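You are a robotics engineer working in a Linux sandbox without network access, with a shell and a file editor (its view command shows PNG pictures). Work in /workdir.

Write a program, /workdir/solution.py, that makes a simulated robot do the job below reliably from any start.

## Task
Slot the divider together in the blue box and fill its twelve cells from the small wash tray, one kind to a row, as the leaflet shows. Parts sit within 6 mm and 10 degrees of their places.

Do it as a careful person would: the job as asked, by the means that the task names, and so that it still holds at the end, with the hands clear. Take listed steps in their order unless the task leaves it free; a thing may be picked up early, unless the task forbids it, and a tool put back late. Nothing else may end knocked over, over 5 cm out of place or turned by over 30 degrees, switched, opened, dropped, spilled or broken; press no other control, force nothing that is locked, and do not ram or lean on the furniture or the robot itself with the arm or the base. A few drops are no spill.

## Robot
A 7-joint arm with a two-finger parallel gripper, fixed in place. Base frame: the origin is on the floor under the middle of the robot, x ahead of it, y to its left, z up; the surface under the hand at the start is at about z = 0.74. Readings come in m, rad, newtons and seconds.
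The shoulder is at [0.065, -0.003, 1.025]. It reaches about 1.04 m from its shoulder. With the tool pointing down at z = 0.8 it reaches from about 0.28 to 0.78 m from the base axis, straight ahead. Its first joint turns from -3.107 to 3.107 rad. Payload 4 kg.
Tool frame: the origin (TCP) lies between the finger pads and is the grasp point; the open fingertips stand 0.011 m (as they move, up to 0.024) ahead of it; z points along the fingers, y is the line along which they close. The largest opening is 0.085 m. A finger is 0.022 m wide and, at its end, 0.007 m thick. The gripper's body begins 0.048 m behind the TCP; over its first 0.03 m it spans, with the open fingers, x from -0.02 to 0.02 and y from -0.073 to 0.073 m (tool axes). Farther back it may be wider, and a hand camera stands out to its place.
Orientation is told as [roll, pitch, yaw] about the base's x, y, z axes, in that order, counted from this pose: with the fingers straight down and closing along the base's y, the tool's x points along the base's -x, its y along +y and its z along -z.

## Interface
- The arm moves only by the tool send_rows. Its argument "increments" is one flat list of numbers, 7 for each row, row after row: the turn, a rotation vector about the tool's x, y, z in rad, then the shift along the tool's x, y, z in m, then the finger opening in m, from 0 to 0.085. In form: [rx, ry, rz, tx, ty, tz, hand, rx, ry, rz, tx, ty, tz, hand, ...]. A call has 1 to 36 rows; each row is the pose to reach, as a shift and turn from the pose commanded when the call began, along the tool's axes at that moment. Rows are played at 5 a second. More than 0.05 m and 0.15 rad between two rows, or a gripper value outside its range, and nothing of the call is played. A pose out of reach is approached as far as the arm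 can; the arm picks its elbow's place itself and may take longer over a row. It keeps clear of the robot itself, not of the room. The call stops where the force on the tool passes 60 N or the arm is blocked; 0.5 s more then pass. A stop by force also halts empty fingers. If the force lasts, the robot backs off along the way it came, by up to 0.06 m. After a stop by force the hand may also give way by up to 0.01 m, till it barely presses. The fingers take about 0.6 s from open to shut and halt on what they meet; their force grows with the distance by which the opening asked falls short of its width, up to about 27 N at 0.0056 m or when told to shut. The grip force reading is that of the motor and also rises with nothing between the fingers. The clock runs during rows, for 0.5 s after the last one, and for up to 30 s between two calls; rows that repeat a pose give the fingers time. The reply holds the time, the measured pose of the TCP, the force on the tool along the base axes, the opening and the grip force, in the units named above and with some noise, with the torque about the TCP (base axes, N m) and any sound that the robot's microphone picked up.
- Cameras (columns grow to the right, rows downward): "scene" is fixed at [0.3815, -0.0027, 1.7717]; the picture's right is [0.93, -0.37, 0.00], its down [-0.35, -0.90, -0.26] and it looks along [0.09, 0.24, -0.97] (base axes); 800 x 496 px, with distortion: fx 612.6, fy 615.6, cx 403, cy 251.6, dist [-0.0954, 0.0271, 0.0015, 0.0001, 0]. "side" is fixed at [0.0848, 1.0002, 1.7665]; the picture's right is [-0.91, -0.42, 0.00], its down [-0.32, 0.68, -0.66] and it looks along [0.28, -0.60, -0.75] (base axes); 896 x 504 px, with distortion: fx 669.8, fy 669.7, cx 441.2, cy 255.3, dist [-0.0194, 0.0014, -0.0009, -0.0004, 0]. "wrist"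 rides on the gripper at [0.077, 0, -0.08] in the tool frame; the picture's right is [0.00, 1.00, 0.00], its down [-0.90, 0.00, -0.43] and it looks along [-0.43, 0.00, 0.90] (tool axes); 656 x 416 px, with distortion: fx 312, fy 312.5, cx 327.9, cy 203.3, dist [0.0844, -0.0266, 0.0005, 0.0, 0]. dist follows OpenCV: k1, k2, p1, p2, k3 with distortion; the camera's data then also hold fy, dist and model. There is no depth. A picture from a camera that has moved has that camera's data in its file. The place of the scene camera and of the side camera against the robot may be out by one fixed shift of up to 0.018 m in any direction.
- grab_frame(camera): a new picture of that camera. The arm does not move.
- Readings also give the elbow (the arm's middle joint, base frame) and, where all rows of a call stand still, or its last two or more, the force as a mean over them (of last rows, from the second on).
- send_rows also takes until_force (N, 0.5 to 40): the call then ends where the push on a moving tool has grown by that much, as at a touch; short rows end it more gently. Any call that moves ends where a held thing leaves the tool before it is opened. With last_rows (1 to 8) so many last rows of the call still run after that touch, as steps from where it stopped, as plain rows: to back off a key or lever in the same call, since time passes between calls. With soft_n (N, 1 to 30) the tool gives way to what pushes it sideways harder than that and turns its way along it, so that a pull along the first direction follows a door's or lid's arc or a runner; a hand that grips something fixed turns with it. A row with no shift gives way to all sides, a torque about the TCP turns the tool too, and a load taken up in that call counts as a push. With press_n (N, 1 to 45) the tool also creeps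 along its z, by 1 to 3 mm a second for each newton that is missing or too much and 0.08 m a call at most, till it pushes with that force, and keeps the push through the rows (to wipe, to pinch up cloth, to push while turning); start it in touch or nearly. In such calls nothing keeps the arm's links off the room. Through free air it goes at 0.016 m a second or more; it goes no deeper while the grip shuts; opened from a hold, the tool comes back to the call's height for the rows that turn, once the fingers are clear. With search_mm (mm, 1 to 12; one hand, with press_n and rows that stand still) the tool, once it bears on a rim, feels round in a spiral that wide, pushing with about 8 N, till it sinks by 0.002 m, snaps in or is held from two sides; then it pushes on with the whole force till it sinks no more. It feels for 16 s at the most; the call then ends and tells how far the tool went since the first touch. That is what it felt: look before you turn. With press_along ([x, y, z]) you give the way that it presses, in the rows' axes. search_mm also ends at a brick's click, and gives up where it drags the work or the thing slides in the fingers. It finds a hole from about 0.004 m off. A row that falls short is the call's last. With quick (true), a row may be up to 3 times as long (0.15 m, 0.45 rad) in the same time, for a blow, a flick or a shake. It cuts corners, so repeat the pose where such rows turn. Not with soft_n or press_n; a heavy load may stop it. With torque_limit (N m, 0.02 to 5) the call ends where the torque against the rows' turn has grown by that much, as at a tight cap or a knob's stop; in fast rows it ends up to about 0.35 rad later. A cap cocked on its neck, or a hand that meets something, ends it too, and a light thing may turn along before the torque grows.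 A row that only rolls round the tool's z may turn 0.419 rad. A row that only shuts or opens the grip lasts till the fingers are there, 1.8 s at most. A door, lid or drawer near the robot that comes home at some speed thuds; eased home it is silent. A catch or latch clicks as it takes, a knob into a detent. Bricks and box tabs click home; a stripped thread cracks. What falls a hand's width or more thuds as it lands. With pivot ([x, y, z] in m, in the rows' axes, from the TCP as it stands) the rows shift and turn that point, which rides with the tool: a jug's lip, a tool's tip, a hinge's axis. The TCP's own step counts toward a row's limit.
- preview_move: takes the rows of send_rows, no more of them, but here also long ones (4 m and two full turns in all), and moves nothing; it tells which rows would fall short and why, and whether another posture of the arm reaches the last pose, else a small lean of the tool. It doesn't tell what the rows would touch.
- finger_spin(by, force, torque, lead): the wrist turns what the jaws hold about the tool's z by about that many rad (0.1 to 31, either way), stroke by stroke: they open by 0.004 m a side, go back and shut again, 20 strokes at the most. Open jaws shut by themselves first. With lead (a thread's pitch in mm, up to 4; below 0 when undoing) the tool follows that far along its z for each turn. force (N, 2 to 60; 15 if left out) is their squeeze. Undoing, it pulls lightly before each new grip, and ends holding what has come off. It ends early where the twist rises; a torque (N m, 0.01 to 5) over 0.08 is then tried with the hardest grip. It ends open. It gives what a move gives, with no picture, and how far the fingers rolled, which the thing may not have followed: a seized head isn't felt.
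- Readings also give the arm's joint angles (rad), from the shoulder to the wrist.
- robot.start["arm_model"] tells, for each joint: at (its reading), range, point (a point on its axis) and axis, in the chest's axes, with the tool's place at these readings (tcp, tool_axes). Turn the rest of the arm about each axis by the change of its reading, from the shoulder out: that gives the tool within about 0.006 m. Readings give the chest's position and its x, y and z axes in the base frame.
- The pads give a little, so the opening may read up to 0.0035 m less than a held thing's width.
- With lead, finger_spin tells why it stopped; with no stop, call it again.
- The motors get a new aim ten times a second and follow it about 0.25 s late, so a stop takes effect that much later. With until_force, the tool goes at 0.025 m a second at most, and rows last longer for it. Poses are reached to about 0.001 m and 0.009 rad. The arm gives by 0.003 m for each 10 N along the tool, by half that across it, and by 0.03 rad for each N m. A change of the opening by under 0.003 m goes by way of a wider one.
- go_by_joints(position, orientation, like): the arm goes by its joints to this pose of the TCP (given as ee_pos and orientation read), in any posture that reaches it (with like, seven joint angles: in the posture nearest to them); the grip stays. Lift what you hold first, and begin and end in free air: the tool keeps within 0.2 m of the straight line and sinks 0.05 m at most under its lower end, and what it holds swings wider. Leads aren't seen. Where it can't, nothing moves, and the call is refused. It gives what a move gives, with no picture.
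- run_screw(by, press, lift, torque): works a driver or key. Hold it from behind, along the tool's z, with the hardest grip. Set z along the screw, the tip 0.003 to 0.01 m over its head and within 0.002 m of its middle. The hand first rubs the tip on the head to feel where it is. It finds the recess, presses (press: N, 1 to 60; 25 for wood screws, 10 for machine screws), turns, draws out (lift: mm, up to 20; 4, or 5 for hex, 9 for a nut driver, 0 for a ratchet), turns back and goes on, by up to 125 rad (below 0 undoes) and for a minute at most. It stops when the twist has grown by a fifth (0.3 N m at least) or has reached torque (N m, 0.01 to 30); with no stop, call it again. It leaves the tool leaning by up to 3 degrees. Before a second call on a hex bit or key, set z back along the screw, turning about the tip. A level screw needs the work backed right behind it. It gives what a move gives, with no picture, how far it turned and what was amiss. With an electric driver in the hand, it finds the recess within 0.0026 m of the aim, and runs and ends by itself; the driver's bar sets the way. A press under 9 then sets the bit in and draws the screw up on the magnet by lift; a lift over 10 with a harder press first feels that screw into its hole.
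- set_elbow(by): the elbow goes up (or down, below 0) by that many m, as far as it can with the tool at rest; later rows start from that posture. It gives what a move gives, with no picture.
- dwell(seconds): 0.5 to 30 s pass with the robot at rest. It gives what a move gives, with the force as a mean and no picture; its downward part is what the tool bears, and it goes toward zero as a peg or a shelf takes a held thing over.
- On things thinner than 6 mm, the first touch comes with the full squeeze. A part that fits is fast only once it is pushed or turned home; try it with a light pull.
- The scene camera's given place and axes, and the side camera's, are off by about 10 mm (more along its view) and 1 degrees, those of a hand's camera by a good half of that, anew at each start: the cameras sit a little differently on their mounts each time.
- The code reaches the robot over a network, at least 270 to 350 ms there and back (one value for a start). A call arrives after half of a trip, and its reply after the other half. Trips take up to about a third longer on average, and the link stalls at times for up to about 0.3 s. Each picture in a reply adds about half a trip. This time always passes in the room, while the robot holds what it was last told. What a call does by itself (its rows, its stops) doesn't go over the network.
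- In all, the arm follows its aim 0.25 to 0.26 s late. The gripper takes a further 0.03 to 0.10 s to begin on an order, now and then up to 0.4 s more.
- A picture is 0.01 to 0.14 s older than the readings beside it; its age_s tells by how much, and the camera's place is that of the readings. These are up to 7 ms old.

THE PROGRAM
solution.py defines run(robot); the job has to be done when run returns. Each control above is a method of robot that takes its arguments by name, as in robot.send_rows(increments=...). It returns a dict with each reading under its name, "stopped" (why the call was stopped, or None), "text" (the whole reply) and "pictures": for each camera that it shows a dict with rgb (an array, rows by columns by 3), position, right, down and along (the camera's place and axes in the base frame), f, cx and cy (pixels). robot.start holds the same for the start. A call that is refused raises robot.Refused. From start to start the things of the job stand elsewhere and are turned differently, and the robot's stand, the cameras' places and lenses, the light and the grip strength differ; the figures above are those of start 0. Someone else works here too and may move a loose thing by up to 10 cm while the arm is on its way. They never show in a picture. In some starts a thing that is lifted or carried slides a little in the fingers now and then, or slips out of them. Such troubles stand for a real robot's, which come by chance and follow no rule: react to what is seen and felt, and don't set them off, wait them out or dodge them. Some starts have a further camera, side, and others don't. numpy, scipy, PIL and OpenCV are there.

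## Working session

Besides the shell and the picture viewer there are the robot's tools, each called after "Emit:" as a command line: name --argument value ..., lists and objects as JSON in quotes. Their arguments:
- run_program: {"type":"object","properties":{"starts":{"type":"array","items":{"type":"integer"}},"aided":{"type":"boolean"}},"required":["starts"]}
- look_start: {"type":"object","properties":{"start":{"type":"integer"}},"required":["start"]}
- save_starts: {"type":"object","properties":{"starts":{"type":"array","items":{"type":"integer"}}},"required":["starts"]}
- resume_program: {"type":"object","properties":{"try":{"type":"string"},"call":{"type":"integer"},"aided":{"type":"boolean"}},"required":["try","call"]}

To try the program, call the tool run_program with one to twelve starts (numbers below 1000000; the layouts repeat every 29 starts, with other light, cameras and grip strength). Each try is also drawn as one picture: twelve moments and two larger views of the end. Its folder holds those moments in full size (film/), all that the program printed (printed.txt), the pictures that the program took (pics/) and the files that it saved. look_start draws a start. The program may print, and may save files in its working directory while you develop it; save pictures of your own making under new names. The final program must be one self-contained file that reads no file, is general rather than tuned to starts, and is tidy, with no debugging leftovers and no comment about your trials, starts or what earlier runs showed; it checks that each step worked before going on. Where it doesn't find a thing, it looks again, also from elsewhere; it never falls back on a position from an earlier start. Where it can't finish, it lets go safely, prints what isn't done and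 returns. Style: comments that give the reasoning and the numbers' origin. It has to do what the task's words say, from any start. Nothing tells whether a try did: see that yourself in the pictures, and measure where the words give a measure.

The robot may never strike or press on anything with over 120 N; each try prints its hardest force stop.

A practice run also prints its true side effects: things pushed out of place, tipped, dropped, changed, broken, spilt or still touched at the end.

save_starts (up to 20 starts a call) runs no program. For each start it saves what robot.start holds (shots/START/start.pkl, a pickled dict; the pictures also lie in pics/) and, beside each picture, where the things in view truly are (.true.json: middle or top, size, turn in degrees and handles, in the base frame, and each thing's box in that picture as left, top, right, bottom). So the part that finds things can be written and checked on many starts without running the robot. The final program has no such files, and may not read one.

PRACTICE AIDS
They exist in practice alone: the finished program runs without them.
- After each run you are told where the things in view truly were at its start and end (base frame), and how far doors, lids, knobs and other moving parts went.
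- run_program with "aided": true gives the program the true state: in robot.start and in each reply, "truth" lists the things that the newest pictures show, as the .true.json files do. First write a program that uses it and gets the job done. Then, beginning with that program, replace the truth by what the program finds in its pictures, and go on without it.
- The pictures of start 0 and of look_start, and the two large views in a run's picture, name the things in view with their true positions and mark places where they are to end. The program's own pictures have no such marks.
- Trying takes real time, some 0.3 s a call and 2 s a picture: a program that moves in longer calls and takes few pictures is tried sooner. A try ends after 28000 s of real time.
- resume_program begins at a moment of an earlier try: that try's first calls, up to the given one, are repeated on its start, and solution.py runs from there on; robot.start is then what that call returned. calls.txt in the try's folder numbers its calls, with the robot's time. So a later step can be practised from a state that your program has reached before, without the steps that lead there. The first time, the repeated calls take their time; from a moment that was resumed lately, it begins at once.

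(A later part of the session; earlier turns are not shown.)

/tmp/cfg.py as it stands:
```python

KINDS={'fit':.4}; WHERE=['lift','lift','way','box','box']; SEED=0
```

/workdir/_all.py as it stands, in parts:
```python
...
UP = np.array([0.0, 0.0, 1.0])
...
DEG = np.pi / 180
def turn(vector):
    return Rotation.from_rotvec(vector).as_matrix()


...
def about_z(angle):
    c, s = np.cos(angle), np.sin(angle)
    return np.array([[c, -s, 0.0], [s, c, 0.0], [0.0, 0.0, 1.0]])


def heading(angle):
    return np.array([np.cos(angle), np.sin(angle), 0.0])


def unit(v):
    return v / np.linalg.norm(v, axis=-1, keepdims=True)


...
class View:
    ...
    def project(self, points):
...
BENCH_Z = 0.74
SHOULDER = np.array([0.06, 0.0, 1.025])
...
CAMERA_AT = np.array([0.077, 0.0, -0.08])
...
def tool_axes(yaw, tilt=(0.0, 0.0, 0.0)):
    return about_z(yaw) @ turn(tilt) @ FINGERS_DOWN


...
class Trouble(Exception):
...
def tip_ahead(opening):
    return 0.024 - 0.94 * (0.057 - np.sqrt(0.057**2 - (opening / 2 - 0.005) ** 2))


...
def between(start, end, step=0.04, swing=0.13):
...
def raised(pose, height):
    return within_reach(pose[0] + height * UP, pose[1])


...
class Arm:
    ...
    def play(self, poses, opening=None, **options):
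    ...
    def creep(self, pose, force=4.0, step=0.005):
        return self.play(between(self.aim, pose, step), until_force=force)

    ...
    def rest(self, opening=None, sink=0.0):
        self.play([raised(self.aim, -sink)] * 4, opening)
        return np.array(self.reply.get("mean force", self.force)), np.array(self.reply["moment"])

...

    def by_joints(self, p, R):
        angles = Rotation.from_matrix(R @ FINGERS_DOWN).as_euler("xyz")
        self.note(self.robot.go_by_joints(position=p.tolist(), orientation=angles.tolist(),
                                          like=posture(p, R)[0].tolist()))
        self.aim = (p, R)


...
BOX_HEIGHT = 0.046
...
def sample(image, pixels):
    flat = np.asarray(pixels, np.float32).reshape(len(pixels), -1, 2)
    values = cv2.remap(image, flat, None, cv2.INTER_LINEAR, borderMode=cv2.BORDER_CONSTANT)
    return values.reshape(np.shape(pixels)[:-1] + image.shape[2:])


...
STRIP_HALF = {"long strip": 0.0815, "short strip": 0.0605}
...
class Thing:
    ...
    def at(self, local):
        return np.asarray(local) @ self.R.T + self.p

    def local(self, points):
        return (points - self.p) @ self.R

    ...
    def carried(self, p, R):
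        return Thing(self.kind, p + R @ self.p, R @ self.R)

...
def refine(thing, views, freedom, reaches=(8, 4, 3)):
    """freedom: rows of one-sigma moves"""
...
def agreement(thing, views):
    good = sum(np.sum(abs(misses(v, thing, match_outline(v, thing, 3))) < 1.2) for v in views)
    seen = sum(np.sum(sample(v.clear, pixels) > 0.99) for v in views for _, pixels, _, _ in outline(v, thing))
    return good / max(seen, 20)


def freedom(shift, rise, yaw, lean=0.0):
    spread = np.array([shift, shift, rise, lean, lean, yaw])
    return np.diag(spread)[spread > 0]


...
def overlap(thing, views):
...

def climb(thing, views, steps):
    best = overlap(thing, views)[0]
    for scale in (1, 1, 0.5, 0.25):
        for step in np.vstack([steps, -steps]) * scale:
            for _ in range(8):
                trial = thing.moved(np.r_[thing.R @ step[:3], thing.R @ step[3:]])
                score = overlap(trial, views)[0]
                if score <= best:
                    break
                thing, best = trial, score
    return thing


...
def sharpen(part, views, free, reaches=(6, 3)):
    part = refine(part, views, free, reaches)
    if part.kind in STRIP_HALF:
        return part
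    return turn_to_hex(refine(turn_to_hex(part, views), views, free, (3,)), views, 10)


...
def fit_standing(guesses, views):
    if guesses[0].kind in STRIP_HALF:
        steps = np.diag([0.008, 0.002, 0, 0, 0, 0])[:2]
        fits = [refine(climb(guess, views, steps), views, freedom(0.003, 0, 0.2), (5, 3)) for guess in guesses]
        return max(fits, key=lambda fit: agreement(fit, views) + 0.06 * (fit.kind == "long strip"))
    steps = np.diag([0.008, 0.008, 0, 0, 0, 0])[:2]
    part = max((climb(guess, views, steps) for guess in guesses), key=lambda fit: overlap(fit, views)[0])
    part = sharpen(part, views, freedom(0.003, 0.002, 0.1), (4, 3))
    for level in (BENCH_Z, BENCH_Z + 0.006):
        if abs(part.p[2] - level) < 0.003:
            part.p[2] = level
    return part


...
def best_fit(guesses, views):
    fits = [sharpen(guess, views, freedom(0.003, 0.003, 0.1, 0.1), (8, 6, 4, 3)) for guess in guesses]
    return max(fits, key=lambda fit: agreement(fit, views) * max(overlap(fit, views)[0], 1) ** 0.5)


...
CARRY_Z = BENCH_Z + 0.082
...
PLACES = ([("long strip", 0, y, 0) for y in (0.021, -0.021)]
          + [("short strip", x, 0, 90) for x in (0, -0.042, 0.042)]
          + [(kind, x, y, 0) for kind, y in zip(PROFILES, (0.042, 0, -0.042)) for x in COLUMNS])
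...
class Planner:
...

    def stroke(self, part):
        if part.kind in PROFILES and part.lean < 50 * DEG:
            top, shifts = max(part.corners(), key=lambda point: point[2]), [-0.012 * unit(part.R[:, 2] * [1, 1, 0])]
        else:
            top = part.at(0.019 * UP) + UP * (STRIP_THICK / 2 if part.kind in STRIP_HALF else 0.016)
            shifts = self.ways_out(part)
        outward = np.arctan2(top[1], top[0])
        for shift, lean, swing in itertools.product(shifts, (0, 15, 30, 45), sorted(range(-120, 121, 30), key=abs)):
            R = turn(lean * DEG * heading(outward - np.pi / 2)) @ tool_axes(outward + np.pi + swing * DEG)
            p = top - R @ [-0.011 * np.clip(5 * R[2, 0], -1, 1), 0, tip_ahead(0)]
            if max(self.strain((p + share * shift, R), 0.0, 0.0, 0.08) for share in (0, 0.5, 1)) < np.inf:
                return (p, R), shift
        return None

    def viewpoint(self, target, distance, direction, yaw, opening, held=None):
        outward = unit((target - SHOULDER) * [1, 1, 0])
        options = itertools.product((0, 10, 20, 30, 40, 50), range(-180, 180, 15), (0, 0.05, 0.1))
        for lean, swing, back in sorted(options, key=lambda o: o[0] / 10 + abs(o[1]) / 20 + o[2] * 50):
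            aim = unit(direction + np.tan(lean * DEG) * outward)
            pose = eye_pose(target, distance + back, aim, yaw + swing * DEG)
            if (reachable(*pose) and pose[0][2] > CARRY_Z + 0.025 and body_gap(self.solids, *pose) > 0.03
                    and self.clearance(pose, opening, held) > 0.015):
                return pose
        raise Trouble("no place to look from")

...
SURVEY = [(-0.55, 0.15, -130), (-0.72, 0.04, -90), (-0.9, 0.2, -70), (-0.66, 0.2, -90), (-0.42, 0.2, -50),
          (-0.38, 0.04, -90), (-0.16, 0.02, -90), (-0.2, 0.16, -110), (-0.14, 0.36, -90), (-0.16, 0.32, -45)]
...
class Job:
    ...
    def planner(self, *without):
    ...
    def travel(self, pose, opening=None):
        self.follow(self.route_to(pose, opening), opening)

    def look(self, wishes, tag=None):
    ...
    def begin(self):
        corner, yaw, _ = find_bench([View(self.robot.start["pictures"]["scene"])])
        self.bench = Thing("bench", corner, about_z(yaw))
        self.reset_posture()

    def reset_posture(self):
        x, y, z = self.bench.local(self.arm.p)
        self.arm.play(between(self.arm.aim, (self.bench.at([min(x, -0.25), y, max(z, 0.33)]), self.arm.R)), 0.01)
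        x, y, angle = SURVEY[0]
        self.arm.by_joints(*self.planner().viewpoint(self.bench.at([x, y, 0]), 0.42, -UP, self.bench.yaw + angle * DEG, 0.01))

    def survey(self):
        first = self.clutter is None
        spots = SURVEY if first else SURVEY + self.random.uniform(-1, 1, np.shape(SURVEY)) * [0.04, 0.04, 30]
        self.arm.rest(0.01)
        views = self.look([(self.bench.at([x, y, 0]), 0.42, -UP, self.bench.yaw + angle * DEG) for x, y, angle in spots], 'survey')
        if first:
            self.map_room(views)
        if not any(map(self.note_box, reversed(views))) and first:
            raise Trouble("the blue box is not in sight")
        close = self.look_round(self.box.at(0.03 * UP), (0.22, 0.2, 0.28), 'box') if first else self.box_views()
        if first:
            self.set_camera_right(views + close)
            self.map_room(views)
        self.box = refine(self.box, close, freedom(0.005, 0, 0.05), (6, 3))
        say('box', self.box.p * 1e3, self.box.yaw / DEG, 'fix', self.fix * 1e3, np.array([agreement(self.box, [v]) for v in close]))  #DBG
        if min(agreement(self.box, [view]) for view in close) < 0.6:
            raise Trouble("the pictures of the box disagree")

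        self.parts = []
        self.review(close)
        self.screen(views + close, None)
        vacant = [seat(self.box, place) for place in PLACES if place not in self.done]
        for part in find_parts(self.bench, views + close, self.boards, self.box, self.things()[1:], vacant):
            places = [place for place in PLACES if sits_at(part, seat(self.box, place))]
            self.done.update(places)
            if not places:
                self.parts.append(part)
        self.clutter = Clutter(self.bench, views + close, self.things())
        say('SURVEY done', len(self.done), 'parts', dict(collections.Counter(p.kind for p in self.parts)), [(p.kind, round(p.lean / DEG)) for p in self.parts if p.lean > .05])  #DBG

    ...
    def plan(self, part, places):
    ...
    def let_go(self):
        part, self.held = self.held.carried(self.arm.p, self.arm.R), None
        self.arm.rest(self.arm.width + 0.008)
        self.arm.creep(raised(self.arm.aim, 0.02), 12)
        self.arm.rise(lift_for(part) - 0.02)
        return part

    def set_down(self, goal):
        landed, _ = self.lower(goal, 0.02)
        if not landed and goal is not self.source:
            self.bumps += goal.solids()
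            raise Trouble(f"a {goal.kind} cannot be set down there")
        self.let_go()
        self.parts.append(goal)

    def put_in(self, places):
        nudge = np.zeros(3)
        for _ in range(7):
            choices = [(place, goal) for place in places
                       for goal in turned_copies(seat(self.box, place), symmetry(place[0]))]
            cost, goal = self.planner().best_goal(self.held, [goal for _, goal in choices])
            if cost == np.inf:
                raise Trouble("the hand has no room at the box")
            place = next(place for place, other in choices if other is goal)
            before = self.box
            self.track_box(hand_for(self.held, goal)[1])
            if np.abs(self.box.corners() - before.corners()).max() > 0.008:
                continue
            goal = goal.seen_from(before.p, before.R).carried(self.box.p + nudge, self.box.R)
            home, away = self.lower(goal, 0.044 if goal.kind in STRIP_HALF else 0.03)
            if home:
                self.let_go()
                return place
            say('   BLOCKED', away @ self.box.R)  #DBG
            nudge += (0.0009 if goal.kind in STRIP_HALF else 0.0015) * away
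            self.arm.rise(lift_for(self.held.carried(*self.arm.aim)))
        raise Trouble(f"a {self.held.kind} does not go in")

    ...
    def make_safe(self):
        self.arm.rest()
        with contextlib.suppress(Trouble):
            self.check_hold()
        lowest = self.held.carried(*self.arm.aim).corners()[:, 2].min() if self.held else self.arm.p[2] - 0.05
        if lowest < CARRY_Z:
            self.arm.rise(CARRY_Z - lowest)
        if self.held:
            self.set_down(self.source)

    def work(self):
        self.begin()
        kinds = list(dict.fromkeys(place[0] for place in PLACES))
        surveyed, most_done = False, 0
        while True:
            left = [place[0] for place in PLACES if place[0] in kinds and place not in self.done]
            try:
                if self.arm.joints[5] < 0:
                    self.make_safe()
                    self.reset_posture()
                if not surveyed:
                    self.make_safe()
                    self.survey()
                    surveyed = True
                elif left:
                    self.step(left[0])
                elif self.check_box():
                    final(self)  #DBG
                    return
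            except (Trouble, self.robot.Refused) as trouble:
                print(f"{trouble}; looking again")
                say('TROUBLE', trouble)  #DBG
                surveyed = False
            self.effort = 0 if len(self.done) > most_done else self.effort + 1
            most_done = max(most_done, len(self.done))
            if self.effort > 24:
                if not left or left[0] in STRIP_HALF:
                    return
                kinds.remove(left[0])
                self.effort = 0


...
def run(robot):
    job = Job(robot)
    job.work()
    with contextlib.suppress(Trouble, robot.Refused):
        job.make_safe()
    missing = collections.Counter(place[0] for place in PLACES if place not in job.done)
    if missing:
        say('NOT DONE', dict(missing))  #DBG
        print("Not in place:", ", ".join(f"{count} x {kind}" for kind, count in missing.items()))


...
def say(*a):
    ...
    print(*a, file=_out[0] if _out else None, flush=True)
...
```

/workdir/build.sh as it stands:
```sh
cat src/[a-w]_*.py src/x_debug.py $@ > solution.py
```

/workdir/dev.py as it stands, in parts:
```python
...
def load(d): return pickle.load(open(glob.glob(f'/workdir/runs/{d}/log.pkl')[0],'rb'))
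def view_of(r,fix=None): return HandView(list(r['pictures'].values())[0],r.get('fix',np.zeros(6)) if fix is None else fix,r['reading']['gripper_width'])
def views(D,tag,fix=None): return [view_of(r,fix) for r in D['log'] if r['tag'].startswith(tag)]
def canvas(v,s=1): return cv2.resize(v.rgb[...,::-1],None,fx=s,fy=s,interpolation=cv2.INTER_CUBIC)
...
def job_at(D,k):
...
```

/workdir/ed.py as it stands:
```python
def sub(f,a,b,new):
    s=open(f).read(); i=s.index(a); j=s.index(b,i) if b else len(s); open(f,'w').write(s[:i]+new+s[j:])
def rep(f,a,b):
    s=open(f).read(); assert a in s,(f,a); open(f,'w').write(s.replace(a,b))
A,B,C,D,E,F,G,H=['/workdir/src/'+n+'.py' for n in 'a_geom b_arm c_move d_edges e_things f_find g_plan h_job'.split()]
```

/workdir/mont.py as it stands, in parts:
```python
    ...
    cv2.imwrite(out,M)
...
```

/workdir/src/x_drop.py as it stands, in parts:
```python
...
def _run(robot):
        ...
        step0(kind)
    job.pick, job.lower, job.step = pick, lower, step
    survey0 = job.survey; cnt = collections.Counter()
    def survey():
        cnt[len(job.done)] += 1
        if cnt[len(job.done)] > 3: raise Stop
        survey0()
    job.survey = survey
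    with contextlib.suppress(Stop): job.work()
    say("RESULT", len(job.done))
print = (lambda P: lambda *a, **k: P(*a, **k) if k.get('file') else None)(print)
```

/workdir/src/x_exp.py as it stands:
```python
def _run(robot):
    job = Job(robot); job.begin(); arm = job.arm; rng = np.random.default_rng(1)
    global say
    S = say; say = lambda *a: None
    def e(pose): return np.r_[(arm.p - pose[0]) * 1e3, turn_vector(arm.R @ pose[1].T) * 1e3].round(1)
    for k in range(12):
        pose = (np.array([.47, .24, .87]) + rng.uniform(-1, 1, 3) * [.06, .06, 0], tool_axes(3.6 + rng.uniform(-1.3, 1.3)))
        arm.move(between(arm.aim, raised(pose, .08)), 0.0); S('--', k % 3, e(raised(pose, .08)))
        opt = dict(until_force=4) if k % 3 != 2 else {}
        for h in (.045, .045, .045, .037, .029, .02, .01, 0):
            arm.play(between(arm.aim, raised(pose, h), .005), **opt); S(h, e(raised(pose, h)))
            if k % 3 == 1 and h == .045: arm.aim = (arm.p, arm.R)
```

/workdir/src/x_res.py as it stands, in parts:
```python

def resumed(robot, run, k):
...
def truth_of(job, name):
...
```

```bash
cd /workdir && cat dev.py | head -60; cat > /tmp/p1.py <<'EOF'
from ed import *
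rep(F,"""    part = max((climb(guess, views, steps) for guess in guesses), key=lambda fit: overlap(fit, views)[0])
    part = sharpen(part, views, freedom(0.003, 0.002, 0.1), (4, 3))
""","""    free = freedom(0.003, 0.002, 0.1)
    fits = [refine(climb(guess, views, steps), views, free, (4, 3)) for guess in guesses]
    part = sharpen(max(fits, key=lambda fit: merit(fit, views)), views, free, (3,))
""")
rep(F,"""    return max(fits, key=lambda fit: agreement(fit, views) * max(overlap(fit, views)[0], 1) ** 0.5)
""","""    return max(fits, key=lambda fit: merit(fit, views))
""")
rep(F,"def climb(","""def merit(thing, views):
    return agreement(thing, views) * max(overlap(thing, views)[0], 1) ** 0.5


def climb(""")
rep(G,"""        options = itertools.product((0, 10, 20, 30, 40, 50), range(-180, 180, 15), (0, 0.05, 0.1))
        for lean, swing, back in sorted(options, key=lambda o: o[0] / 10 + abs(o[1]) / 20 + o[2] * 50):
            aim = unit(direction + np.tan(lean * DEG) * outward)
""","""        options = itertools.product((0, 10, 20, 30, 40, 50), range(-180, 180, 15), (0, 0.05, 0.1))
        options = sorted(options, key=lambda o: o[0] / 10 + abs(o[1]) / 20 + o[2] * 50)
        for towards, (lean, swing, back) in itertools.product((outward, self.bench.R[:, 0]), options):
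            aim = unit(direction + np.tan(lean * DEG) * towards)
""")
EOF
python /tmp/p1.py 2>&1 || PYTHONPATH=. python /tmp/p1.py; sh build.sh; grep -n "TROUBLE\|SURVEY\|^==" runs/024_start9/out.txt | tail -8; grep -n -B12 -A12 "fingers missed" runs/024_start28/out.txt | cut -c1-220
```

```text
import glob,pickle,sys,time,json
from mont import mont
_src=''.join(open(f).read() for f in sorted(glob.glob('/workdir/src/[a-w]_*.py'))+['/workdir/src/x_debug.py'])
open('/workdir/_all.py','w').write(_src)
exec(compile(_src,'/workdir/_all.py','exec'))
np.set_printoptions(precision=2,suppress=True,linewidth=200)
def load(d): return pickle.load(open(glob.glob(f'/workdir/runs/{d}/log.pkl')[0],'rb'))
def view_of(r,fix=None): return HandView(list(r['pictures'].values())[0],r.get('fix',np.zeros(6)) if fix is None else fix,r['reading']['gripper_width'])
def views(D,tag,fix=None): return [view_of(r,fix) for r in D['log'] if r['tag'].startswith(tag)]
def canvas(v,s=1): return cv2.resize(v.rgb[...,::-1],None,fx=s,fy=s,interpolation=cv2.INTER_CUBIC)
def dots(im,px,s=1,c=(0,0,255),r=0):
    for x,y in (np.reshape(px,(-1,2))+.5)*s-.5: cv2.circle(im,(int(round(x)),int(round(y))),r,c,-1)
    return im
NAMES={'blue divider box':'box','long divider strip':'long strip','short divider strip':'short strip','brass hose tail':'hose tail','red capped nipple':'red nipple','green collared coupling':'green coupling'}
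def from_truth(t): return Thing(NAMES[t['name']],[*t['centre'][:2],t['foot_top_z'][0]],about_z(t['yaw']*DEG))
def crop(v,things,s=3,half=60,centre=None,label=''):
    im=canvas(v,s)
    for t in things:
        for _,px,_,_ in outline(v,t): dots(im,px,s,(255,0,255),1 if s>2 else 0)
    if half:
        c=(v.project(things[0].at([0,0,.028]) if centre is None else centre)*s).astype(int)
        im=cv2.getRectSubPix(im,(int(2*half*s),)*2,(float(c[0]),float(c[1])))
    cv2.putText(im,label,(3,14),0,.45,(0,0,255),1); return im
def scene(d):
    S=pickle.load(open('/workdir/store.pkl','rb'))[d]; D=load(d)
    return D,views(D,'survey',S['fix']),Thing('bench',*S['bench']),[Thing('board',*b) for b in S['boards']],Thing('box',*S['box'])
def versus(p,T):
    c=p.at([0,0,.019 if 'strip' in p.kind else PROFILES[p.kind][-1][2]/2]); t=min(T,key=lambda t:np.linalg.norm(t['centre']-c))
    if np.linalg.norm(t['centre']-c)>.025: return None,f'{p.kind:15s} unlisted at {c.round(3)} lean {p.lean/DEG:.0f}'
    e=(c-t['centre'])*1e3; dy=wrap(p.yaw-t['yaw']*DEG,np.pi if 'strip' in p.kind else np.pi/3)/DEG
    return np.r_[e,dy,NAMES[t['name']]!=p.kind],f"{p.kind:15s} {'' if NAMES[t['name']]==p.kind else 'WRONG'} {e} yaw {dy:.1f} lean {p.lean/DEG:.0f}/{t['tilt']}"
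class FakeArm: pass
def job_at(D,k):
    r=D['log'][k]; j=Job.__new__(Job); T=lambda t: t and Thing(*t)
    j.bench,j.box,j.held,j.boards,j.parts,j.done,j.fix=T(r['bench']),T(r['box']),T(r['held']),[T(b) for b in r['boards']],[T(p) for p in r['parts']],set(r['done']),r['fix']
    j.arm=Arm.__new__(Arm); j.arm.note(r['reading']); j.arm.aim=(j.arm.p,j.arm.R); j.clutter=None
    S=[i for i in range(k+1) if D['log'][i]['tag'] in('survey','box')][-13:]
    j.V=[view_of(D['log'][i],j.fix) for i in S]
    if j.parts or j.done: j.clutter=Clutter(j.bench,j.V,j.things())
    return j
601:== hose tail [ 0.62 -0.33  0.76] 100
606:TROUBLE no good view of a hose tail
643:SURVEY done 8 parts {'red nipple': 4, 'green coupling': 4, 'hose tail': 1} [('hose tail', 100)]
644:== hose tail [ 0.62 -0.33  0.76] 100
649:TROUBLE no good view of a hose tail
686:SURVEY done 8 parts {'green coupling': 4, 'red nipple': 4, 'hose tail': 1} [('hose tail', 101)]
687:== hose tail [ 0.62 -0.33  0.76] 101
692:TROUBLE no good view of a hose tail
775-== green coupling [0.73 0.12 0.74] 0
776-   plan pitch -24 0.042 via None
777-   play 12  t 1248.1 err [ 0.15 -0.72  1.47] [-0.42 -2.77  1.88] z 0.892 F [ 1.1 -0.2  1.2] w 0.043 
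778-   pic 130 above
779-   above [ 1.1 -1.1  0. ] 2.026 0.852 0.778 T[ 0.8 -1.  -0.5] 1.6 tilt 0
780-   play 4  t 1250.3 err [-0.59 -0.31  0.97] [ 0.79 -5.47  1.75] z 0.85 F [-0.8 -0.8 -0.1] w 0.043 
781-   play 9 {'until_force': 4.0} t 1252.9 err [-1.29 -0.61  0.47] [ 0.79 -5.47  1.75] z 0.81 F [0.1 0.3 1. ] w 0.043 
782-   play 1 {'until_force': 4.0} t 1253.9 err [0.81 0.19 0.47] [ 0.79 -5.47  1.75] z 0.81 F [-0.5 -0.6  0.3] w 0.043 
783-   play 1 {'until_force': 4.0} t 1254.9 err [-0.19 -0.11 -0.23] [ 0.79 -5.47  1.75] z 0.809 F [ 1.  -0.6  0. ] w 0.043 
784-   play 4  t 1257.0 err [-0.09 -0.11 -0.43] [ 0.79 -5.47  1.75] z 0.809 F [-0.6 -0.5 -0.4] w 0.0 
785-   play 4  t 1259.0 err [-0.09 -0.11 -0.43] [ 0.79 -5.47  1.75] z 0.809 F [ 0.3 -1.  -1.2] w 0.042 
786-   play 9 {'until_force': 12} t 1261.6 err [-0.09 -0.01  0.27] [ 0.79 -5.47  1.75] z 0.849 F [0.3 0.5 0. ] w 0.042 
787:TROUBLE the fingers missed a green coupling
788-   play 4  t 1263.2 err [-0.19 -0.01 -0.23] [ 0.79 -5.47  1.75] z 0.849 F [ 0.4 -0.6 -0.2] w 0.042 
789-   play 3  t 1264.6 err [ 0.01  0.59 -0.53] [ 0.79 -5.47  1.75] z 0.872 F [ 0.1 -0.6 -0.7] w 0.042 
790-   play 4  t 1266.4 err [ 0.01  0.69 -0.63] [ 0.79 -5.47  1.75] z 0.872 F [-0.6 -0.1 -0.9] w 0.009 
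791-   play 29  t 1273.1 err [-1.16 -0.59 -0.67] [ 7.17 -3.87 -0.97] z 1.054 F [ 0.8  0.7 -0.6] w 0.009 
792-   pic 131 survey
793-   play 14  t 1277.2 err [-0.17 -0.8  -0.37] [ 4.51 -4.25  2.93] z 1.054 F [0.2 0.2 0.5] w 0.009 
794-   pic 132 survey
795-   play 9  t 1280.3 err [-0.68 -1.44 -0.47] [-3.42  0.1  -3.39] z 1.054 F [-0.1 -0.3 -0.1] w 0.009 
796-   pic 133 survey
797-   play 9  t 1283.4 err [ 0.3  -1.4  -0.07] [ 4.1  -1.83 -1.43] z 1.055 F [0.4 0.5 0.8] w 0.009 
798-   pic 134 survey
799-   play 8  t 1286.7 err [ 0.15 -1.38  0.23] [ 2.51 -3.72  1.5 ] z 1.055 F [-0.8 -0.6  0.2] w 0.009 
```

```bash
cd /workdir && grep -n "^==" runs/024_start28/out.txt | tail -3; cat > /tmp/t.py <<'EOF'
from dev import *
D=load('024_start9'); j=job_at(D,len(D['log'])-1)
print(len(j.parts), D['log'][-1]['tag'])
for k in range(len(D['log'])-1,0,-1):
    if D['log'][k]['tag']=='inspect': break
j=job_at(D,k); part=[p for p in j.parts if p.kind=='hose tail'][0]
print(j.bench.local(part.middle), j.bench.R.T@part.R[:,2])
pl=j.planner(); t=part.middle
for yaw in np.arctan2(t[1],t[0])+np.array([80,180,280])*DEG:
    t0=time.time()
    try:
        p,R=pl.viewpoint(t,.19,unit(.45*heading(yaw)-UP),yaw,.01); print(j.bench.local(p+R@CAMERA_AT), time.time()-t0)
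    except Trouble as e: print(e)
t0=time.time(); pl=j.plan(part,[p for p in PLACES if p[0]=='hose tail' and p not in j.done]) if setattr(j,'bumps',[]) is None else 0
print(pl,time.time()-t0)
j.effort=0
print(j.planner(part).stroke(part))
EOF
export OMP_NUM_THREADS=1; PYTHONPATH=. python /tmp/t.py
```

```text
750:== green coupling [0.59 0.27 0.75] 0
775:== green coupling [0.73 0.12 0.74] 0
833:== green coupling [0.67 0.05 0.74] 0Traceback (most recent call last):
  File "/tmp/t.py", line 1, in <module>
    from dev import *
  File "/workdir/dev.py", line 2, in <module>
    from mont import mont
  File "/workdir/mont.py", line 1, in <module>
    import sys,cv2,numpy as np
ModuleNotFoundError: No module named 'cv2'
```

```bash
cd /workdir && echo $PYTHONPATH; cat > py <<'EOF'
#!/bin/sh
OMP_NUM_THREADS=1 PYTHONPATH=/workdir:$PYTHONPATH exec python "$@"
EOF
chmod +x py; ./py /tmp/t.py
```

```text
9 inspect
[-0.02  0.31  0.02] [-0.25 -0.95 -0.19]
[-0.18  0.26  0.19] 0.2165234088897705
[-0.1   0.39  0.22] 0.18507170677185059
[-0.11  0.34  0.23] 0.0494534969329834
None 3.8458304405212402
None
```

```bash
cd /workdir && cat > /tmp/p1.py <<'EOF'
from ed import *
sub(G,"        outward = np.arctan2(top[1], top[0])\n","            p = top - R @","""        swings = np.array(sorted(range(-120, 121, 30), key=abs)) * DEG
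        for shift, towards, lean, swing in itertools.product(shifts, self.leanings(top), (0, 15, 30, 45), swings):
            R = turn(lean * DEG * np.cross(towards, UP)) @ tool_axes(np.arctan2(top[1], top[0]) + np.pi + swing)
""")
rep(G,"""        outward = unit((target - SHOULDER) * [1, 1, 0])
        options = itertools""","""        options = itertools""")
rep(G,"itertools.product((outward, self.bench.R[:, 0]), options)","itertools.product(self.leanings(target), options)")
rep(G,"    def stroke(self, part):","""    def leanings(self, target):
        return unit((target - SHOULDER) * [1, 1, 0]), self.bench.R[:, 0]

    def stroke(self, part):""")
EOF
./py /tmp/p1.py; ./py /tmp/t.py
```

```text
9 inspect
[-0.02  0.31  0.02] [-0.25 -0.95 -0.19]
[-0.18  0.26  0.19] 0.22995233535766602
[-0.1   0.39  0.22] 0.19893765449523926
[-0.11  0.34  0.23] 0.05255317687988281
None 4.091068983078003
((array([ 0.62, -0.31,  0.79]), array([[ 0.88, -0.47,  0.  ],
       [-0.33, -0.62, -0.71],
       [ 0.33,  0.62, -0.71]])), array([0.01, 0.02, 0.  ]))
```

```bash
cd /workdir && cat > /tmp/p1.py <<'EOF'
from ed import *
rep(G,"[-0.011 * np.clip(5 * R[2, 0], -1, 1), 0, tip_ahead(0)]","[*np.clip(5 * R[2, :2], -1, 1) * [-0.011, -0.007], tip_ahead(0)]")
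rep(C,"    def by_joints(self","""    def is_tangled(self):
        return self.joints[5] < 0 or abs(self.joints[2]) > 1.6

    def by_joints(self""")
rep(H,"""        self.arm.play(between(self.arm.aim, (self.bench.at([min(x, -0.25), y, max(z, 0.33)]), self.arm.R)), 0.01)
        x, y, angle = SURVEY[0]
        self.arm.by_joints(*self.planner().viewpoint(self.bench.at([x, y, 0]), 0.42, -UP, self.bench.yaw + angle * DEG, 0.01))
""","""        self.arm.play(between(self.arm.aim, (self.bench.at([min(x, -0.25), y, max(z, 0.33)]), self.arm.R)))
        self.arm.by_joints(*self.planner().viewpoint(*self.overhead(*SURVEY[0]), self.arm.width))

    def overhead(self, x, y, angle):
        return self.bench.at([x, y, 0]), 0.42, -UP, self.bench.yaw + angle * DEG
""")
rep(H,"self.look([(self.bench.at([x, y, 0]), 0.42, -UP, self.bench.yaw + angle * DEG) for x, y, angle in spots], 'survey')","self.look([self.overhead(*spot) for spot in spots], 'survey')")
rep(H,"""about_z(yaw))
        self.reset_posture()""","""about_z(yaw))
        self.arm.rest(0.01)
        self.reset_posture()""")
rep(H,"""            say('   BLOCKED', away @ self.box.R)  #DBG
""","""            say('   BLOCKED', away @ self.box.R)  #DBG
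            if self.held.carried(self.arm.p, self.arm.R).p[2] > BENCH_Z + BOX_HEIGHT + 0.005:
                raise Trouble("something stands in the way in the box")
""")
sub(H,"        if lowest < CARRY_Z:","        kinds = list(","""        if lowest < CARRY_Z:
            self.arm.play(between(self.arm.aim, raised(self.arm.aim, CARRY_Z - lowest), 0.02))
        if self.arm.is_tangled():
            self.reset_posture()
        if self.held:
            self.set_down(self.source)

    def withdraw(self):
        with contextlib.suppress(Trouble, self.robot.Refused):
            self.make_safe()
        with contextlib.suppress(Trouble, self.robot.Refused):
            if self.held:
                self.arm.creep(raised(self.arm.aim, BENCH_Z - self.arm.p[2]))
                self.let_go()
            if self.clutter:
                self.travel(self.planner().viewpoint(*self.overhead(*SURVEY[0]), self.arm.width))

    def work(self):
        self.begin()
""")
rep(H,"""                if self.arm.joints[5] < 0:
                    self.make_safe()
                    self.reset_posture()
                if not surveyed:
                    self.make_safe()
""","""                if not surveyed or self.arm.is_tangled():
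                    self.make_safe()
                if not surveyed:
""")
rep(H,"""    job.work()
    with contextlib.suppress(Trouble, robot.Refused):
        job.make_safe()
""","""    try:
        job.work()
    except (Trouble, robot.Refused) as trouble:
        print(f"Cannot go on: {trouble}")
    job.withdraw()
""")
rep(H,"""left[0] in STRIP_HALF:
                    return
""","""left[0] in STRIP_HALF:
                    raise Trouble("no headway is being made")
""")
EOF
./py /tmp/p1.py; sh build.sh; grep -n "TROUBLE\|SURVEY\|^==" runs/024_start27/out.txt | tail -8;  grep -n "TROUBLE\|SURVEY\|^==" runs/023_start21/out.txt | sed -n 12,30p; wc -l runs/023_start21/calls.txt runs/024_start27/calls.txt; tail -3 runs/023_start21/calls.txt; (./py reg.py > /tmp/reg.txt 2>&1 &)
```

```text
656:== hose tail [0.25 0.34 0.74] 0
676:TROUBLE a hose tail slipped from the fingers
715:SURVEY done 8 parts {'red nipple': 4, 'green coupling': 4} []
716:TROUBLE no hose tail can be taken
754:SURVEY done 8 parts {'red nipple': 4, 'green coupling': 3, 'hose tail': 1} [('hose tail', 18)]
755:== hose tail [0.5  0.42 0.75] 18
771:TROUBLE the fingers met something beside a hose tail
796:TROUBLE the arm fell short of a pose
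316:== hose tail [0.51 0.49 0.75] 1
350:== hose tail [0.69 0.2  0.74] 0
378:== red nipple [0.42 0.24 0.74] 0
406:== red nipple [0.48 0.21 0.74] 0
434:== red nipple [0.78 0.39 0.74] 0
450:TROUBLE a red nipple slipped from the fingers
495:SURVEY done 11 parts {'green coupling': 4, 'red nipple': 2} [('red nipple', 30)]
496:== red nipple [0.49 0.44 0.75] 30
504:TROUBLE no red nipple can be taken
545:SURVEY done 11 parts {'green coupling': 4, 'red nipple': 2} [('red nipple', 30)]
546:== red nipple [0.49 0.44 0.75] 30
554:TROUBLE no red nipple can be taken
600:SURVEY done 11 parts {'green coupling': 4, 'red nipple': 2} [('red nipple', 30)]
601:== red nipple [0.49 0.44 0.75] 30
609:TROUBLE no red nipple can be taken
650:SURVEY done 11 parts {'red nipple': 2, 'green coupling': 4} [('red nipple', 30)]
651:== red nipple [0.49 0.44 0.75] 30
659:TROUBLE no red nipple can be taken
705:SURVEY done 11 parts {'green coupling': 4, 'red nipple': 2} [('red nipple', 30)]
 1000 runs/023_start21/calls.txt
  631 runs/024_start27/calls.txt
 1631 total
998 2196.5 s send_rows
999 2196.8 s grab_frame
1000 2201.7 s send_rows
```

```bash
cd /workdir && cat > /tmp/p1.py <<'EOF'
from ed import *
rep(H,"""    def work(self):
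        self.begin()
""","""    def work(self):
""")
rep(H,"        job.work()\n","        job.begin()\n        job.work()\n")
rep('/workdir/src/x_drop.py',"suppress(Stop): job.work()","suppress(Stop, Trouble): job.begin(); job.work()")
rep('/workdir/src/x_drop.py',"> 3: raise Stop","> 5: raise Stop")
EOF
./py /tmp/p1.py; cat > /tmp/e1.py <<'EOF'

def _run(robot):
    job = resumed(robot, RUN, -1 % len(pickle.load(open(f'/workdir/runs/{RUN}/log.pkl','rb'))['log']))
    job.arm.opening = 0.01
    class Stop(Exception): pass
    survey0, step0, n0 = job.survey, job.step, len(job.done); cnt = collections.Counter()
    def survey():
        cnt[len(job.done)] += 1
        if cnt[len(job.done)] > 4: raise Stop
        survey0()
    def step(kind):
        say('T', truth_of(job, ''))
        if len(job.done) > n0: raise Stop
        step0(kind)
    job.survey, job.step = survey, step
    with contextlib.suppress(Stop): job.work()
    say("RESULT", len(job.done)); job.withdraw()
EOF
cp /tmp/e1.py src/x_go.py; echo 'echo "
RUN=\"$1\"" > /tmp/cfg.py; sh build.sh src/x_res.py /tmp/cfg.py src/x_go.py' > go.sh; sh go.sh 023_start21
```

```text
(no output)
```

Emit:
resume_program --try "023_start21" --call 1000 --aided true

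```text
start 21: the program ran to its end; ended at 2464 s after 118 calls; force stops 0; side effects: none; picture: runs/025_start21/film.png
truly, at the start (base frame, m): blue divider box middle [0.432, 0.483, 0.763], turned 150.0 degrees; long divider strip middle [0.326, 0.649, 0.771], turned -68.0 degrees; long divider strip middle [0.291, 0.635, 0.771], turned -68.0 degrees; short divider strip middle [0.256, 0.621, 0.771], turned -68.0 degrees; short divider strip middle [0.22, 0.607, 0.771], turned -68.0 degrees; short divider strip middle [0.185, 0.593, 0.771], turned -68.0 degrees; brass hose tail middle [0.359, 0.348, 0.77], turned 38.0 degrees; brass hose tail middle [0.317, 0.388, 0.77], turned -51.0 degrees; brass hose tail middle [0.665, 0.263, 0.776], turned 141.0 degrees; brass hose tail middle [0.686, 0.2, 0.77], turned 137.0 degrees; red capped nipple middle [0.424, 0.24, 0.769], turned 44.0 degrees; red capped nipple middle [0.828, 0.318, 0.769], turned -173.0 degrees; red capped nipple middle [0.481, 0.208, 0.769], turned -46.0 degrees; red capped nipple middle [0.778, 0.386, 0.769], turned 162.0 degrees; green collared coupling middle [0.745, 0.173, 0.768], turned -135.0 degrees; green collared coupling middle [0.627, 0.378, 0.774], turned 160.0 degrees
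truly, at the end (base frame, m): blue divider box middle [0.432, 0.484, 0.763], turned 150.0 degrees; long divider strip middle [0.442, 0.502, 0.765], turned 150.0 degrees; long divider strip middle [0.421, 0.465, 0.765], turned 150.0 degrees; short divider strip middle [0.468, 0.463, 0.765], turned -120.0 degrees; short divider strip middle [0.431, 0.484, 0.765], turned -120.0 degrees; short divider strip middle [0.395, 0.505, 0.765], turned -120.0 degrees; brass hose tail middle [0.471, 0.509, 0.776], turned 30.0 degrees; brass hose tail middle [0.435, 0.53, 0.776], turned -31.0 degrees; brass hose tail middle [0.508, 0.489, 0.776], turned 150.0 degrees; brass hose tail middle [0.399, 0.551, 0.776], turned -151.0 degrees; red capped nipple middle [0.413, 0.493, 0.775], turned 90.0 degrees; red capped nipple middle [0.828, 0.318, 0.769], turned -173.0 degrees; red capped nipple middle [0.451, 0.473, 0.775], turned -32.0 degrees; red capped nipple middle [0.488, 0.453, 0.775], turned 149.0 degrees; green collared coupling middle [0.745, 0.173, 0.768], turned -135.0 degrees; green collared coupling middle [0.627, 0.378, 0.774], turned 160.0 degrees
the fingers met something beside a red nipple; looking again
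```

```bash
cd /workdir && grep -v "pic\|play" runs/025_start21/out.txt | cut -c1-200 | tail -50; grep -A8 DRAG runs/025_start21/out.txt | cut -c1-200; cat /tmp/reg.txt
```

```text
   box [-0.81 -0.57  0.  ] -0.038 0.955 T[-0.7  0.2  0. ] -0.3 tilt 0
   box [ 0.93 -0.32  0.  ] -0.033 0.98 T[-0.1 -0.5  0. ] -0.3 tilt 0
   box [0.28 0.34 0.  ] -0.036 0.973 T[ 0.3 -0.4  0. ] -0.3 tilt 0
box [432.11 483.62 740.  ] -30.289 fix [-0.24 -6.65  1.21 -2.68  1.93  2.89] [0.81 0.98 0.97]
   seated? ('hose tail', -0.021, 0.042, 0) [ 0.24 -0.48  0.  ] -0.259 0.872 T[ 0.1 -0.1  0. ] 0.5 tilt 0
   seated? ('hose tail', 0.021, 0.042, 0) [-0.18 -0.53  0.  ] 0.963 0.846 T[ 0.  -0.1  0. ] 0.7 tilt 0
   seated? ('red nipple', 0.021, 0, 0) [1.1  0.39 0.  ] -0.172 0.705 T[ 0.4 -0.2  0. ] 1.5 tilt 0
   seated? ('hose tail', -0.063, 0.042, 0) [ 0.71 -0.72  0.  ] -0.37 0.685 T[ 0.1 -0.3  0. ] 0.3 tilt 0
   seated? ('red nipple', -0.021, 0, 0) [-0.25 -1.03  0.  ] -0.571 0.733 T[0.2 0.4 0. ] -0.9 tilt 0
   seated? ('hose tail', 0.063, 0.042, 0) [-0.14  0.9   0.  ] -0.227 0.782 T[ 0. -0.  0.] -0.5 tilt 0
      try fit_fallen red nipple [0.49 0.44 0.75] 30.11 [0.83 0.19]
SURVEY done 11 parts {'green coupling': 4, 'red nipple': 2} [('red nipple', 30)]
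T [(array([484., 459., 777.]), 30)]
== red nipple [0.49 0.44 0.75] 30
   inspect [0.49 0.44 0.75] 30.611 0.791 0.434 T[ 0.2 -1.4 -1.2] -4.2 tilt 30
   DRAG [ 9.91 -6.77  0.  ]
T [(array([485., 453., 777.]), 20)]
== red nipple [0.49 0.43 0.75] 31
   inspect [0.49 0.44 0.75] 20.025 0.744 0.481 T[ 0.5 -0.6 -1.2] -3.1 tilt 20
   plan pitch -24 0.032 via None
   above [ 0.56 -0.09  0.02] 0.505 0.843 0.147 T[-0.2 -0.6 -1.2] -2.6 tilt 20
TROUBLE the fingers met something beside a red nipple
   box [-0.51  2.09  0.  ] -0.006 0.258 T[ -7.6 -11.8   0. ] 0.1 tilt 0
   box [-0.61 -0.03  0.  ] -0.009 0.944 T[-0.6  0.2  0. ] -0.3 tilt 0
   box [ 0.72 -0.3   0.  ] -0.009 0.979 T[-0.1 -0.4  0. ] -0.3 tilt 0
   box [0.37 0.34 0.  ] -0.023 0.977 T[ 0.4 -0.3  0. ] -0.3 tilt 0
box [432.09 483.69 740.  ] -30.288 fix [-0.24 -6.65  1.21 -2.68  1.93  2.89] [0.92 0.98 0.97]
   seated? ('hose tail', -0.021, 0.042, 0) [ 0.29 -0.47  0.  ] -0.422 0.887 T[ 0.1 -0.   0. ] 0.3 tilt 0
   seated? ('hose tail', 0.021, 0.042, 0) [-0.14 -0.52  0.  ] 0.56 0.853 T[ 0. -0.  0.] 0.3 tilt 0
   seated? ('red nipple', 0.021, 0, 0) [1.17 0.35 0.  ] -0.481 0.722 T[ 0.4 -0.2  0. ] 1.2 tilt 0
   seated? ('hose tail', -0.063, 0.042, 0) [ 0.73 -0.69  0.  ] 0.748 0.736 T[ 0.2 -0.2  0. ] 1.5 tilt 0
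   seated? ('red nipple', -0.021, 0, 0) [-0.23 -1.11  0.  ] -0.065 0.733 T[0.2 0.4 0. ] -0.4 tilt 0
   seated? ('hose tail', 0.063, 0.042, 0) [-0.05  0.9   0.  ] 0.573 0.758 T[ 0.1 -0.   0. ] 0.3 tilt 0
      try best_fit red nipple [0.49 0.44 0.75] 20.063 [0.89 0.36]
SURVEY done 11 parts {'green coupling': 4, 'red nipple': 2} [('red nipple', 20)]
T [(array([485., 453., 777.]), 20)]
== red nipple [0.49 0.44 0.75] 20
   inspect [0.49 0.44 0.75] 19.707 0.731 0.517 T[ 0.4 -0.7 -1.3] 0.9 tilt 20
   plan pitch 12 0.043 via None
   above [-0.01 -0.56 -0.12] -0.206 0.769 0.608 T[-0.  -1.1 -1.3] 0.7 tilt 20
   hold [0. 0. 0.] 0.42 T[ 0.1 -1.   0.5] 0.8 tilt 1 T[ 0.1 -1.   0.5] 0.8 tilt 1
   box [-0.2   0.08  0.  ] -0.047 0.976 T[-0.  -0.1  0. ] -0.3 tilt 0
   box [-0.07 -0.36  0.  ] 0.026 0.985 T[-0.3 -0.4  0. ] -0.3 tilt 0
   seated? ('red nipple', 0.063, 0, 0) [0.89 2.12 0.  ] 0.757 0.744 T[-0.1  0.2  0. ] 1.4 tilt 0
T []
RESULT 12
cpu 44.73
   DRAG [ 9.91 -6.77  0.  ]
   play 15  t 2298.3 err [-0.52 -0.17 -0.98] [ 3.55  0.63 -1.98] z 0.909 F [-1.2 -0.2  1.1] w 0.0 
   play 15 {'until_force': 4.0} t 2302.1 err [-0.32  0.93 -1.98] [2.17 2.08 0.01] z 0.836 F [ 0.6 -0.7 -0.7] w 0.0 
   play 9 {'until_force': 3} t 2304.2 err [0.18 0.53 8.62] [2.17 2.08 0.01] z 0.831 F [0.3 0.2 0.7] w 0.0 stopped in row 7: the force on the tool changed by
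   play 1  t 2305.2 err [ 0.4 -0.1  1.9] [ 0.66 -2.14 -0.  ] z 0.831 F [ 0.3 -1.1  2.6] w 0.0 
   play 6 {'until_force': 10} t 2307.2 err [0.59 1.29 2.7 ] [ 3.46 -3.61  0.  ] z 0.832 F [ 0.4 -0.9  3.2] w 0.0 
   play 5  t 2309.0 err [ 0.29  0.99 -1.4 ] [ 2.11 -0.75  0.  ] z 0.908 F [ 0.1 -0.5 -0.2] w 0.0 
T [(array([485., 453., 777.]), 20)]
== red nipple [0.49 0.43 0.75] 31
015_start13_73 16 12 []
015_start13_90 16 10 []
016_start9_75 16 15 []
022_start18_95 17 12 ['short strip [ 4.84 1.94 12.83] yaw 0.1 lean 87/90']
022_start20_68 17 11 ['short strip [ 17.81 -15.13 5.92] yaw -2.1 lean 6/0']
88 cases; mean cpu 10.613636363636363 least [0.43 0.51 0.51 0.52 0.55 0.57] [0.06 0.18 0.2  0.22 0.23 0.24]
```

```bash
cd /workdir && ls shots | tr '\n' ' '; cat > /tmp/t.py <<'EOF'
import glob,json,numpy as np
for s in range(29):
    for f in glob.glob(f'/workdir/shots/{s}/pics/*.true.json'):
        T=json.load(open(f)); T=T if isinstance(T,list) else T.get('things',T)
        b=[t for t in T if 'box' in t['name']]
        if b:
            b=b[0]; print(s, round((b['yaw']-np.degrees(np.arctan2(b['centre'][1],b['centre'][0]))+90)%360),end=' | '); break
print(); print(b)
EOF
./py /tmp/t.py; ls /workdir/*.png /workdir/start0/pics 2>/dev/null | head -20
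```

```text
0 1 10 11 12 13 14 15 16 17 18 19 2 20 21 22 23 24 25 26 27 28 3 4 5 6 7 8 9 0 23 | 1 87 | 2 4 | 3 7 | 4 269 | 5 320 | 6 358 | 7 6 | 8 12 | 9 255 | 10 5 | 11 358 | 12 14 | 13 8 | 14 16 | 15 82 | 16 184 | 17 7 | 18 276 | 19 13 | 20 4 | 21 192 | 22 7 | 23 5 | 24 16 | 25 2 | 26 353 | 27 3 | 28 177 | 
{'name': 'blue divider box', 'centre': [0.418, 0.406, 0.763], 'size': [0.171, 0.129, 0.046], 'yaw': 131.0, 'tilt': 0, 'foot_top_z': [0.74, 0.786], 'box': [471, -18, 675, 163]}
/workdir/start0/pics:
000_scene.json
000_scene.png
000_side.json
000_side.png
000_wrist.json
000_wrist.png
```

View /workdir/start0/pics/000_scene.png

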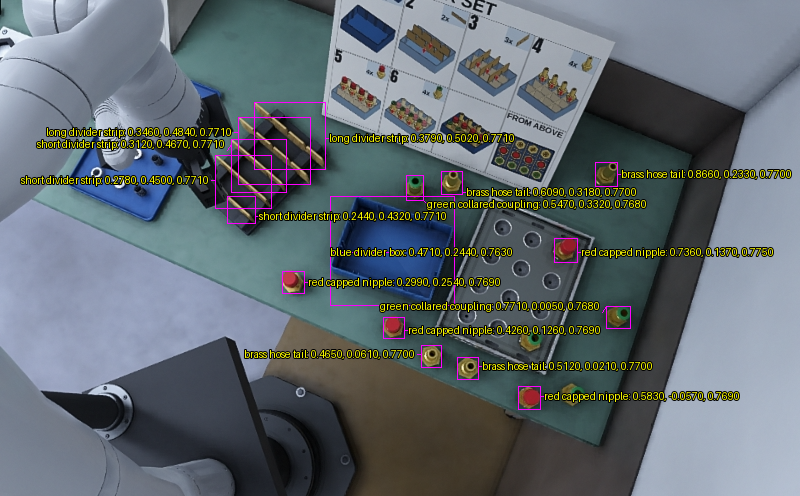

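```bash
cd /workdir && cat > /tmp/t.py <<'EOF'
from dev import *
ims=[]
for run in ('024_start21','023_start22'):
    D=load(run)
    for r in [r for r in D['log'] if r['tag']=='box'][:3]:
        v=view_of(r); c=v.project(Thing(*r['box']).middle)
        ims.append(cv2.getRectSubPix(canvas(v),(380,340),(float(c[0]),float(c[1]))))
im=np.vstack([np.hstack(ims[:3]),np.hstack(ims[3:])])
# leaflet rectified
r=D['log'][20]; b=Thing(*r['boards'][0]); best=None
x,z=np.meshgrid(np.linspace(-.21,.21,570),np.linspace(.297,0,400)); P=b.at(np.dstack([x,0*x,z]))
out=[]
for run in ('024_start21','023_start22'):
    D=load(run); b=Thing(*D['log'][20]['boards'][0]); P=b.at(np.dstack([x,0*x,z]))
    V=views(D,'survey',D['log'][20]['fix'])[:10]+[View(D['start']['pictures']['scene'])]
    v=V[-1]; out.append(sample(v.rgb,v.project(P))[...,::-1])
cv2.imwrite('/tmp/m.png',np.vstack([im,np.hstack(out)]))
EOF
./py /tmp/t.py
```

```text
(no output)
```

View /tmp/m.png

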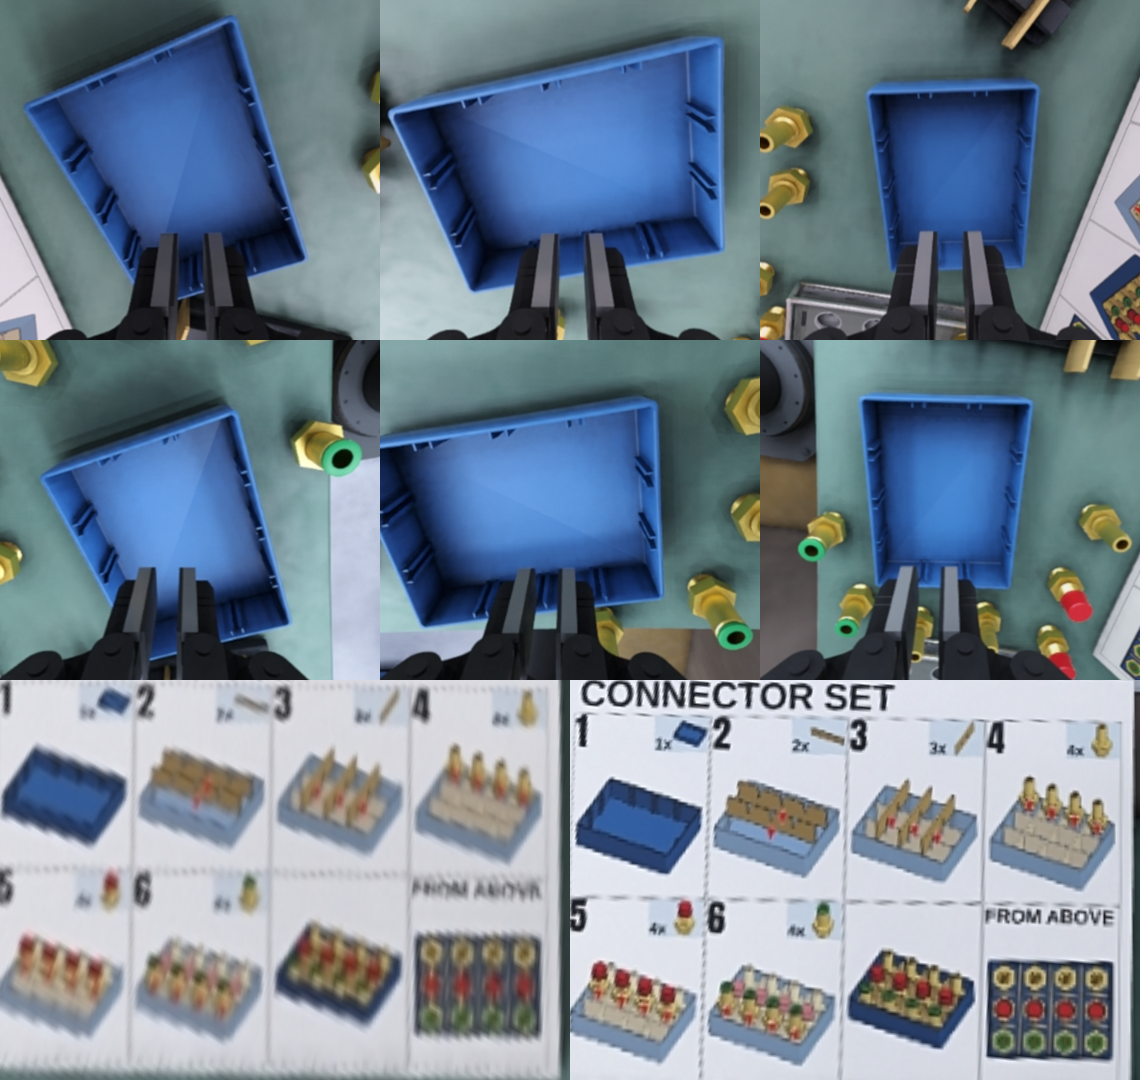

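```bash
cd /workdir && cat > /tmp/t.py <<'EOF'
from dev import *
import os
x,z=np.meshgrid(np.linspace(.07,.23,100),np.linspace(.15,-.01,100)); out={}
for d in sorted(glob.glob('runs/0[12]*'),reverse=True):
    s=int(d.split('start')[1].split('_')[0])%29
    if s in out or not os.path.exists(d+'/log.pkl') or d[5:8]>'024': continue
    D=pickle.load(open(d+'/log.pkl','rb'))
    if 'start' not in D or 'scene' not in D['start'].get('pictures',{}) or not D['log'] or not D['log'][-1].get('boards'): continue
    best=[]
    for b in D['log'][-1]['boards']:
        b=Thing(*b); P=b.at(np.dstack([x,0*x,z]))
        for v in views(D,'survey',D['log'][-1]['fix'])[:10]+[View(p) for k,p in D['start']['pictures'].items() if k!='wrist']:
            im=sample(v.rgb,v.project(P)).astype(int); best.append((((im[...,0]-im[...,1])>50).sum()*(im.sum(2)>0).mean()**6*(-b.local(v.p)[1]/np.linalg.norm(b.local(v.p))),im))
    im=np.ascontiguousarray(max(best,key=lambda a:a[0])[1][...,::-1]).astype(np.uint8); cv2.putText(im,str(s),(2,12),0,.4,(0,0,255),1); out[s]=im
L=[out.get(s,np.zeros((100,100,3),np.uint8)) for s in range(30)]
cv2.imwrite('/tmp/m.png',np.vstack([np.hstack(L[i:i+10]) for i in (0,10,20)]))
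EOF
./py /tmp/t.py
```

```text
(no output)
```

View /tmp/m.png

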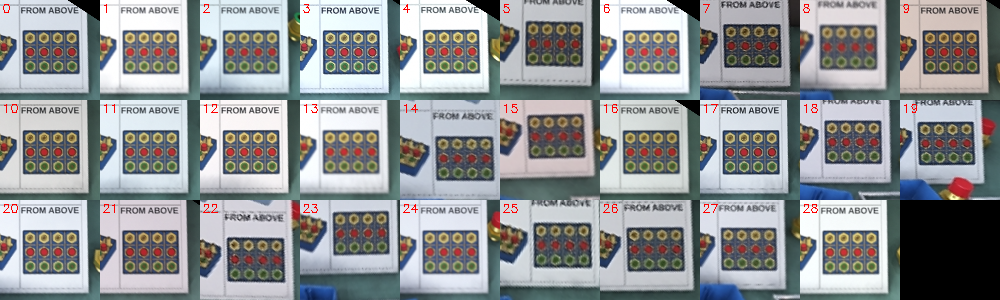

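```bash
cd /workdir && sh build.sh && python -c "import solution"
```

```text
(no output)
```

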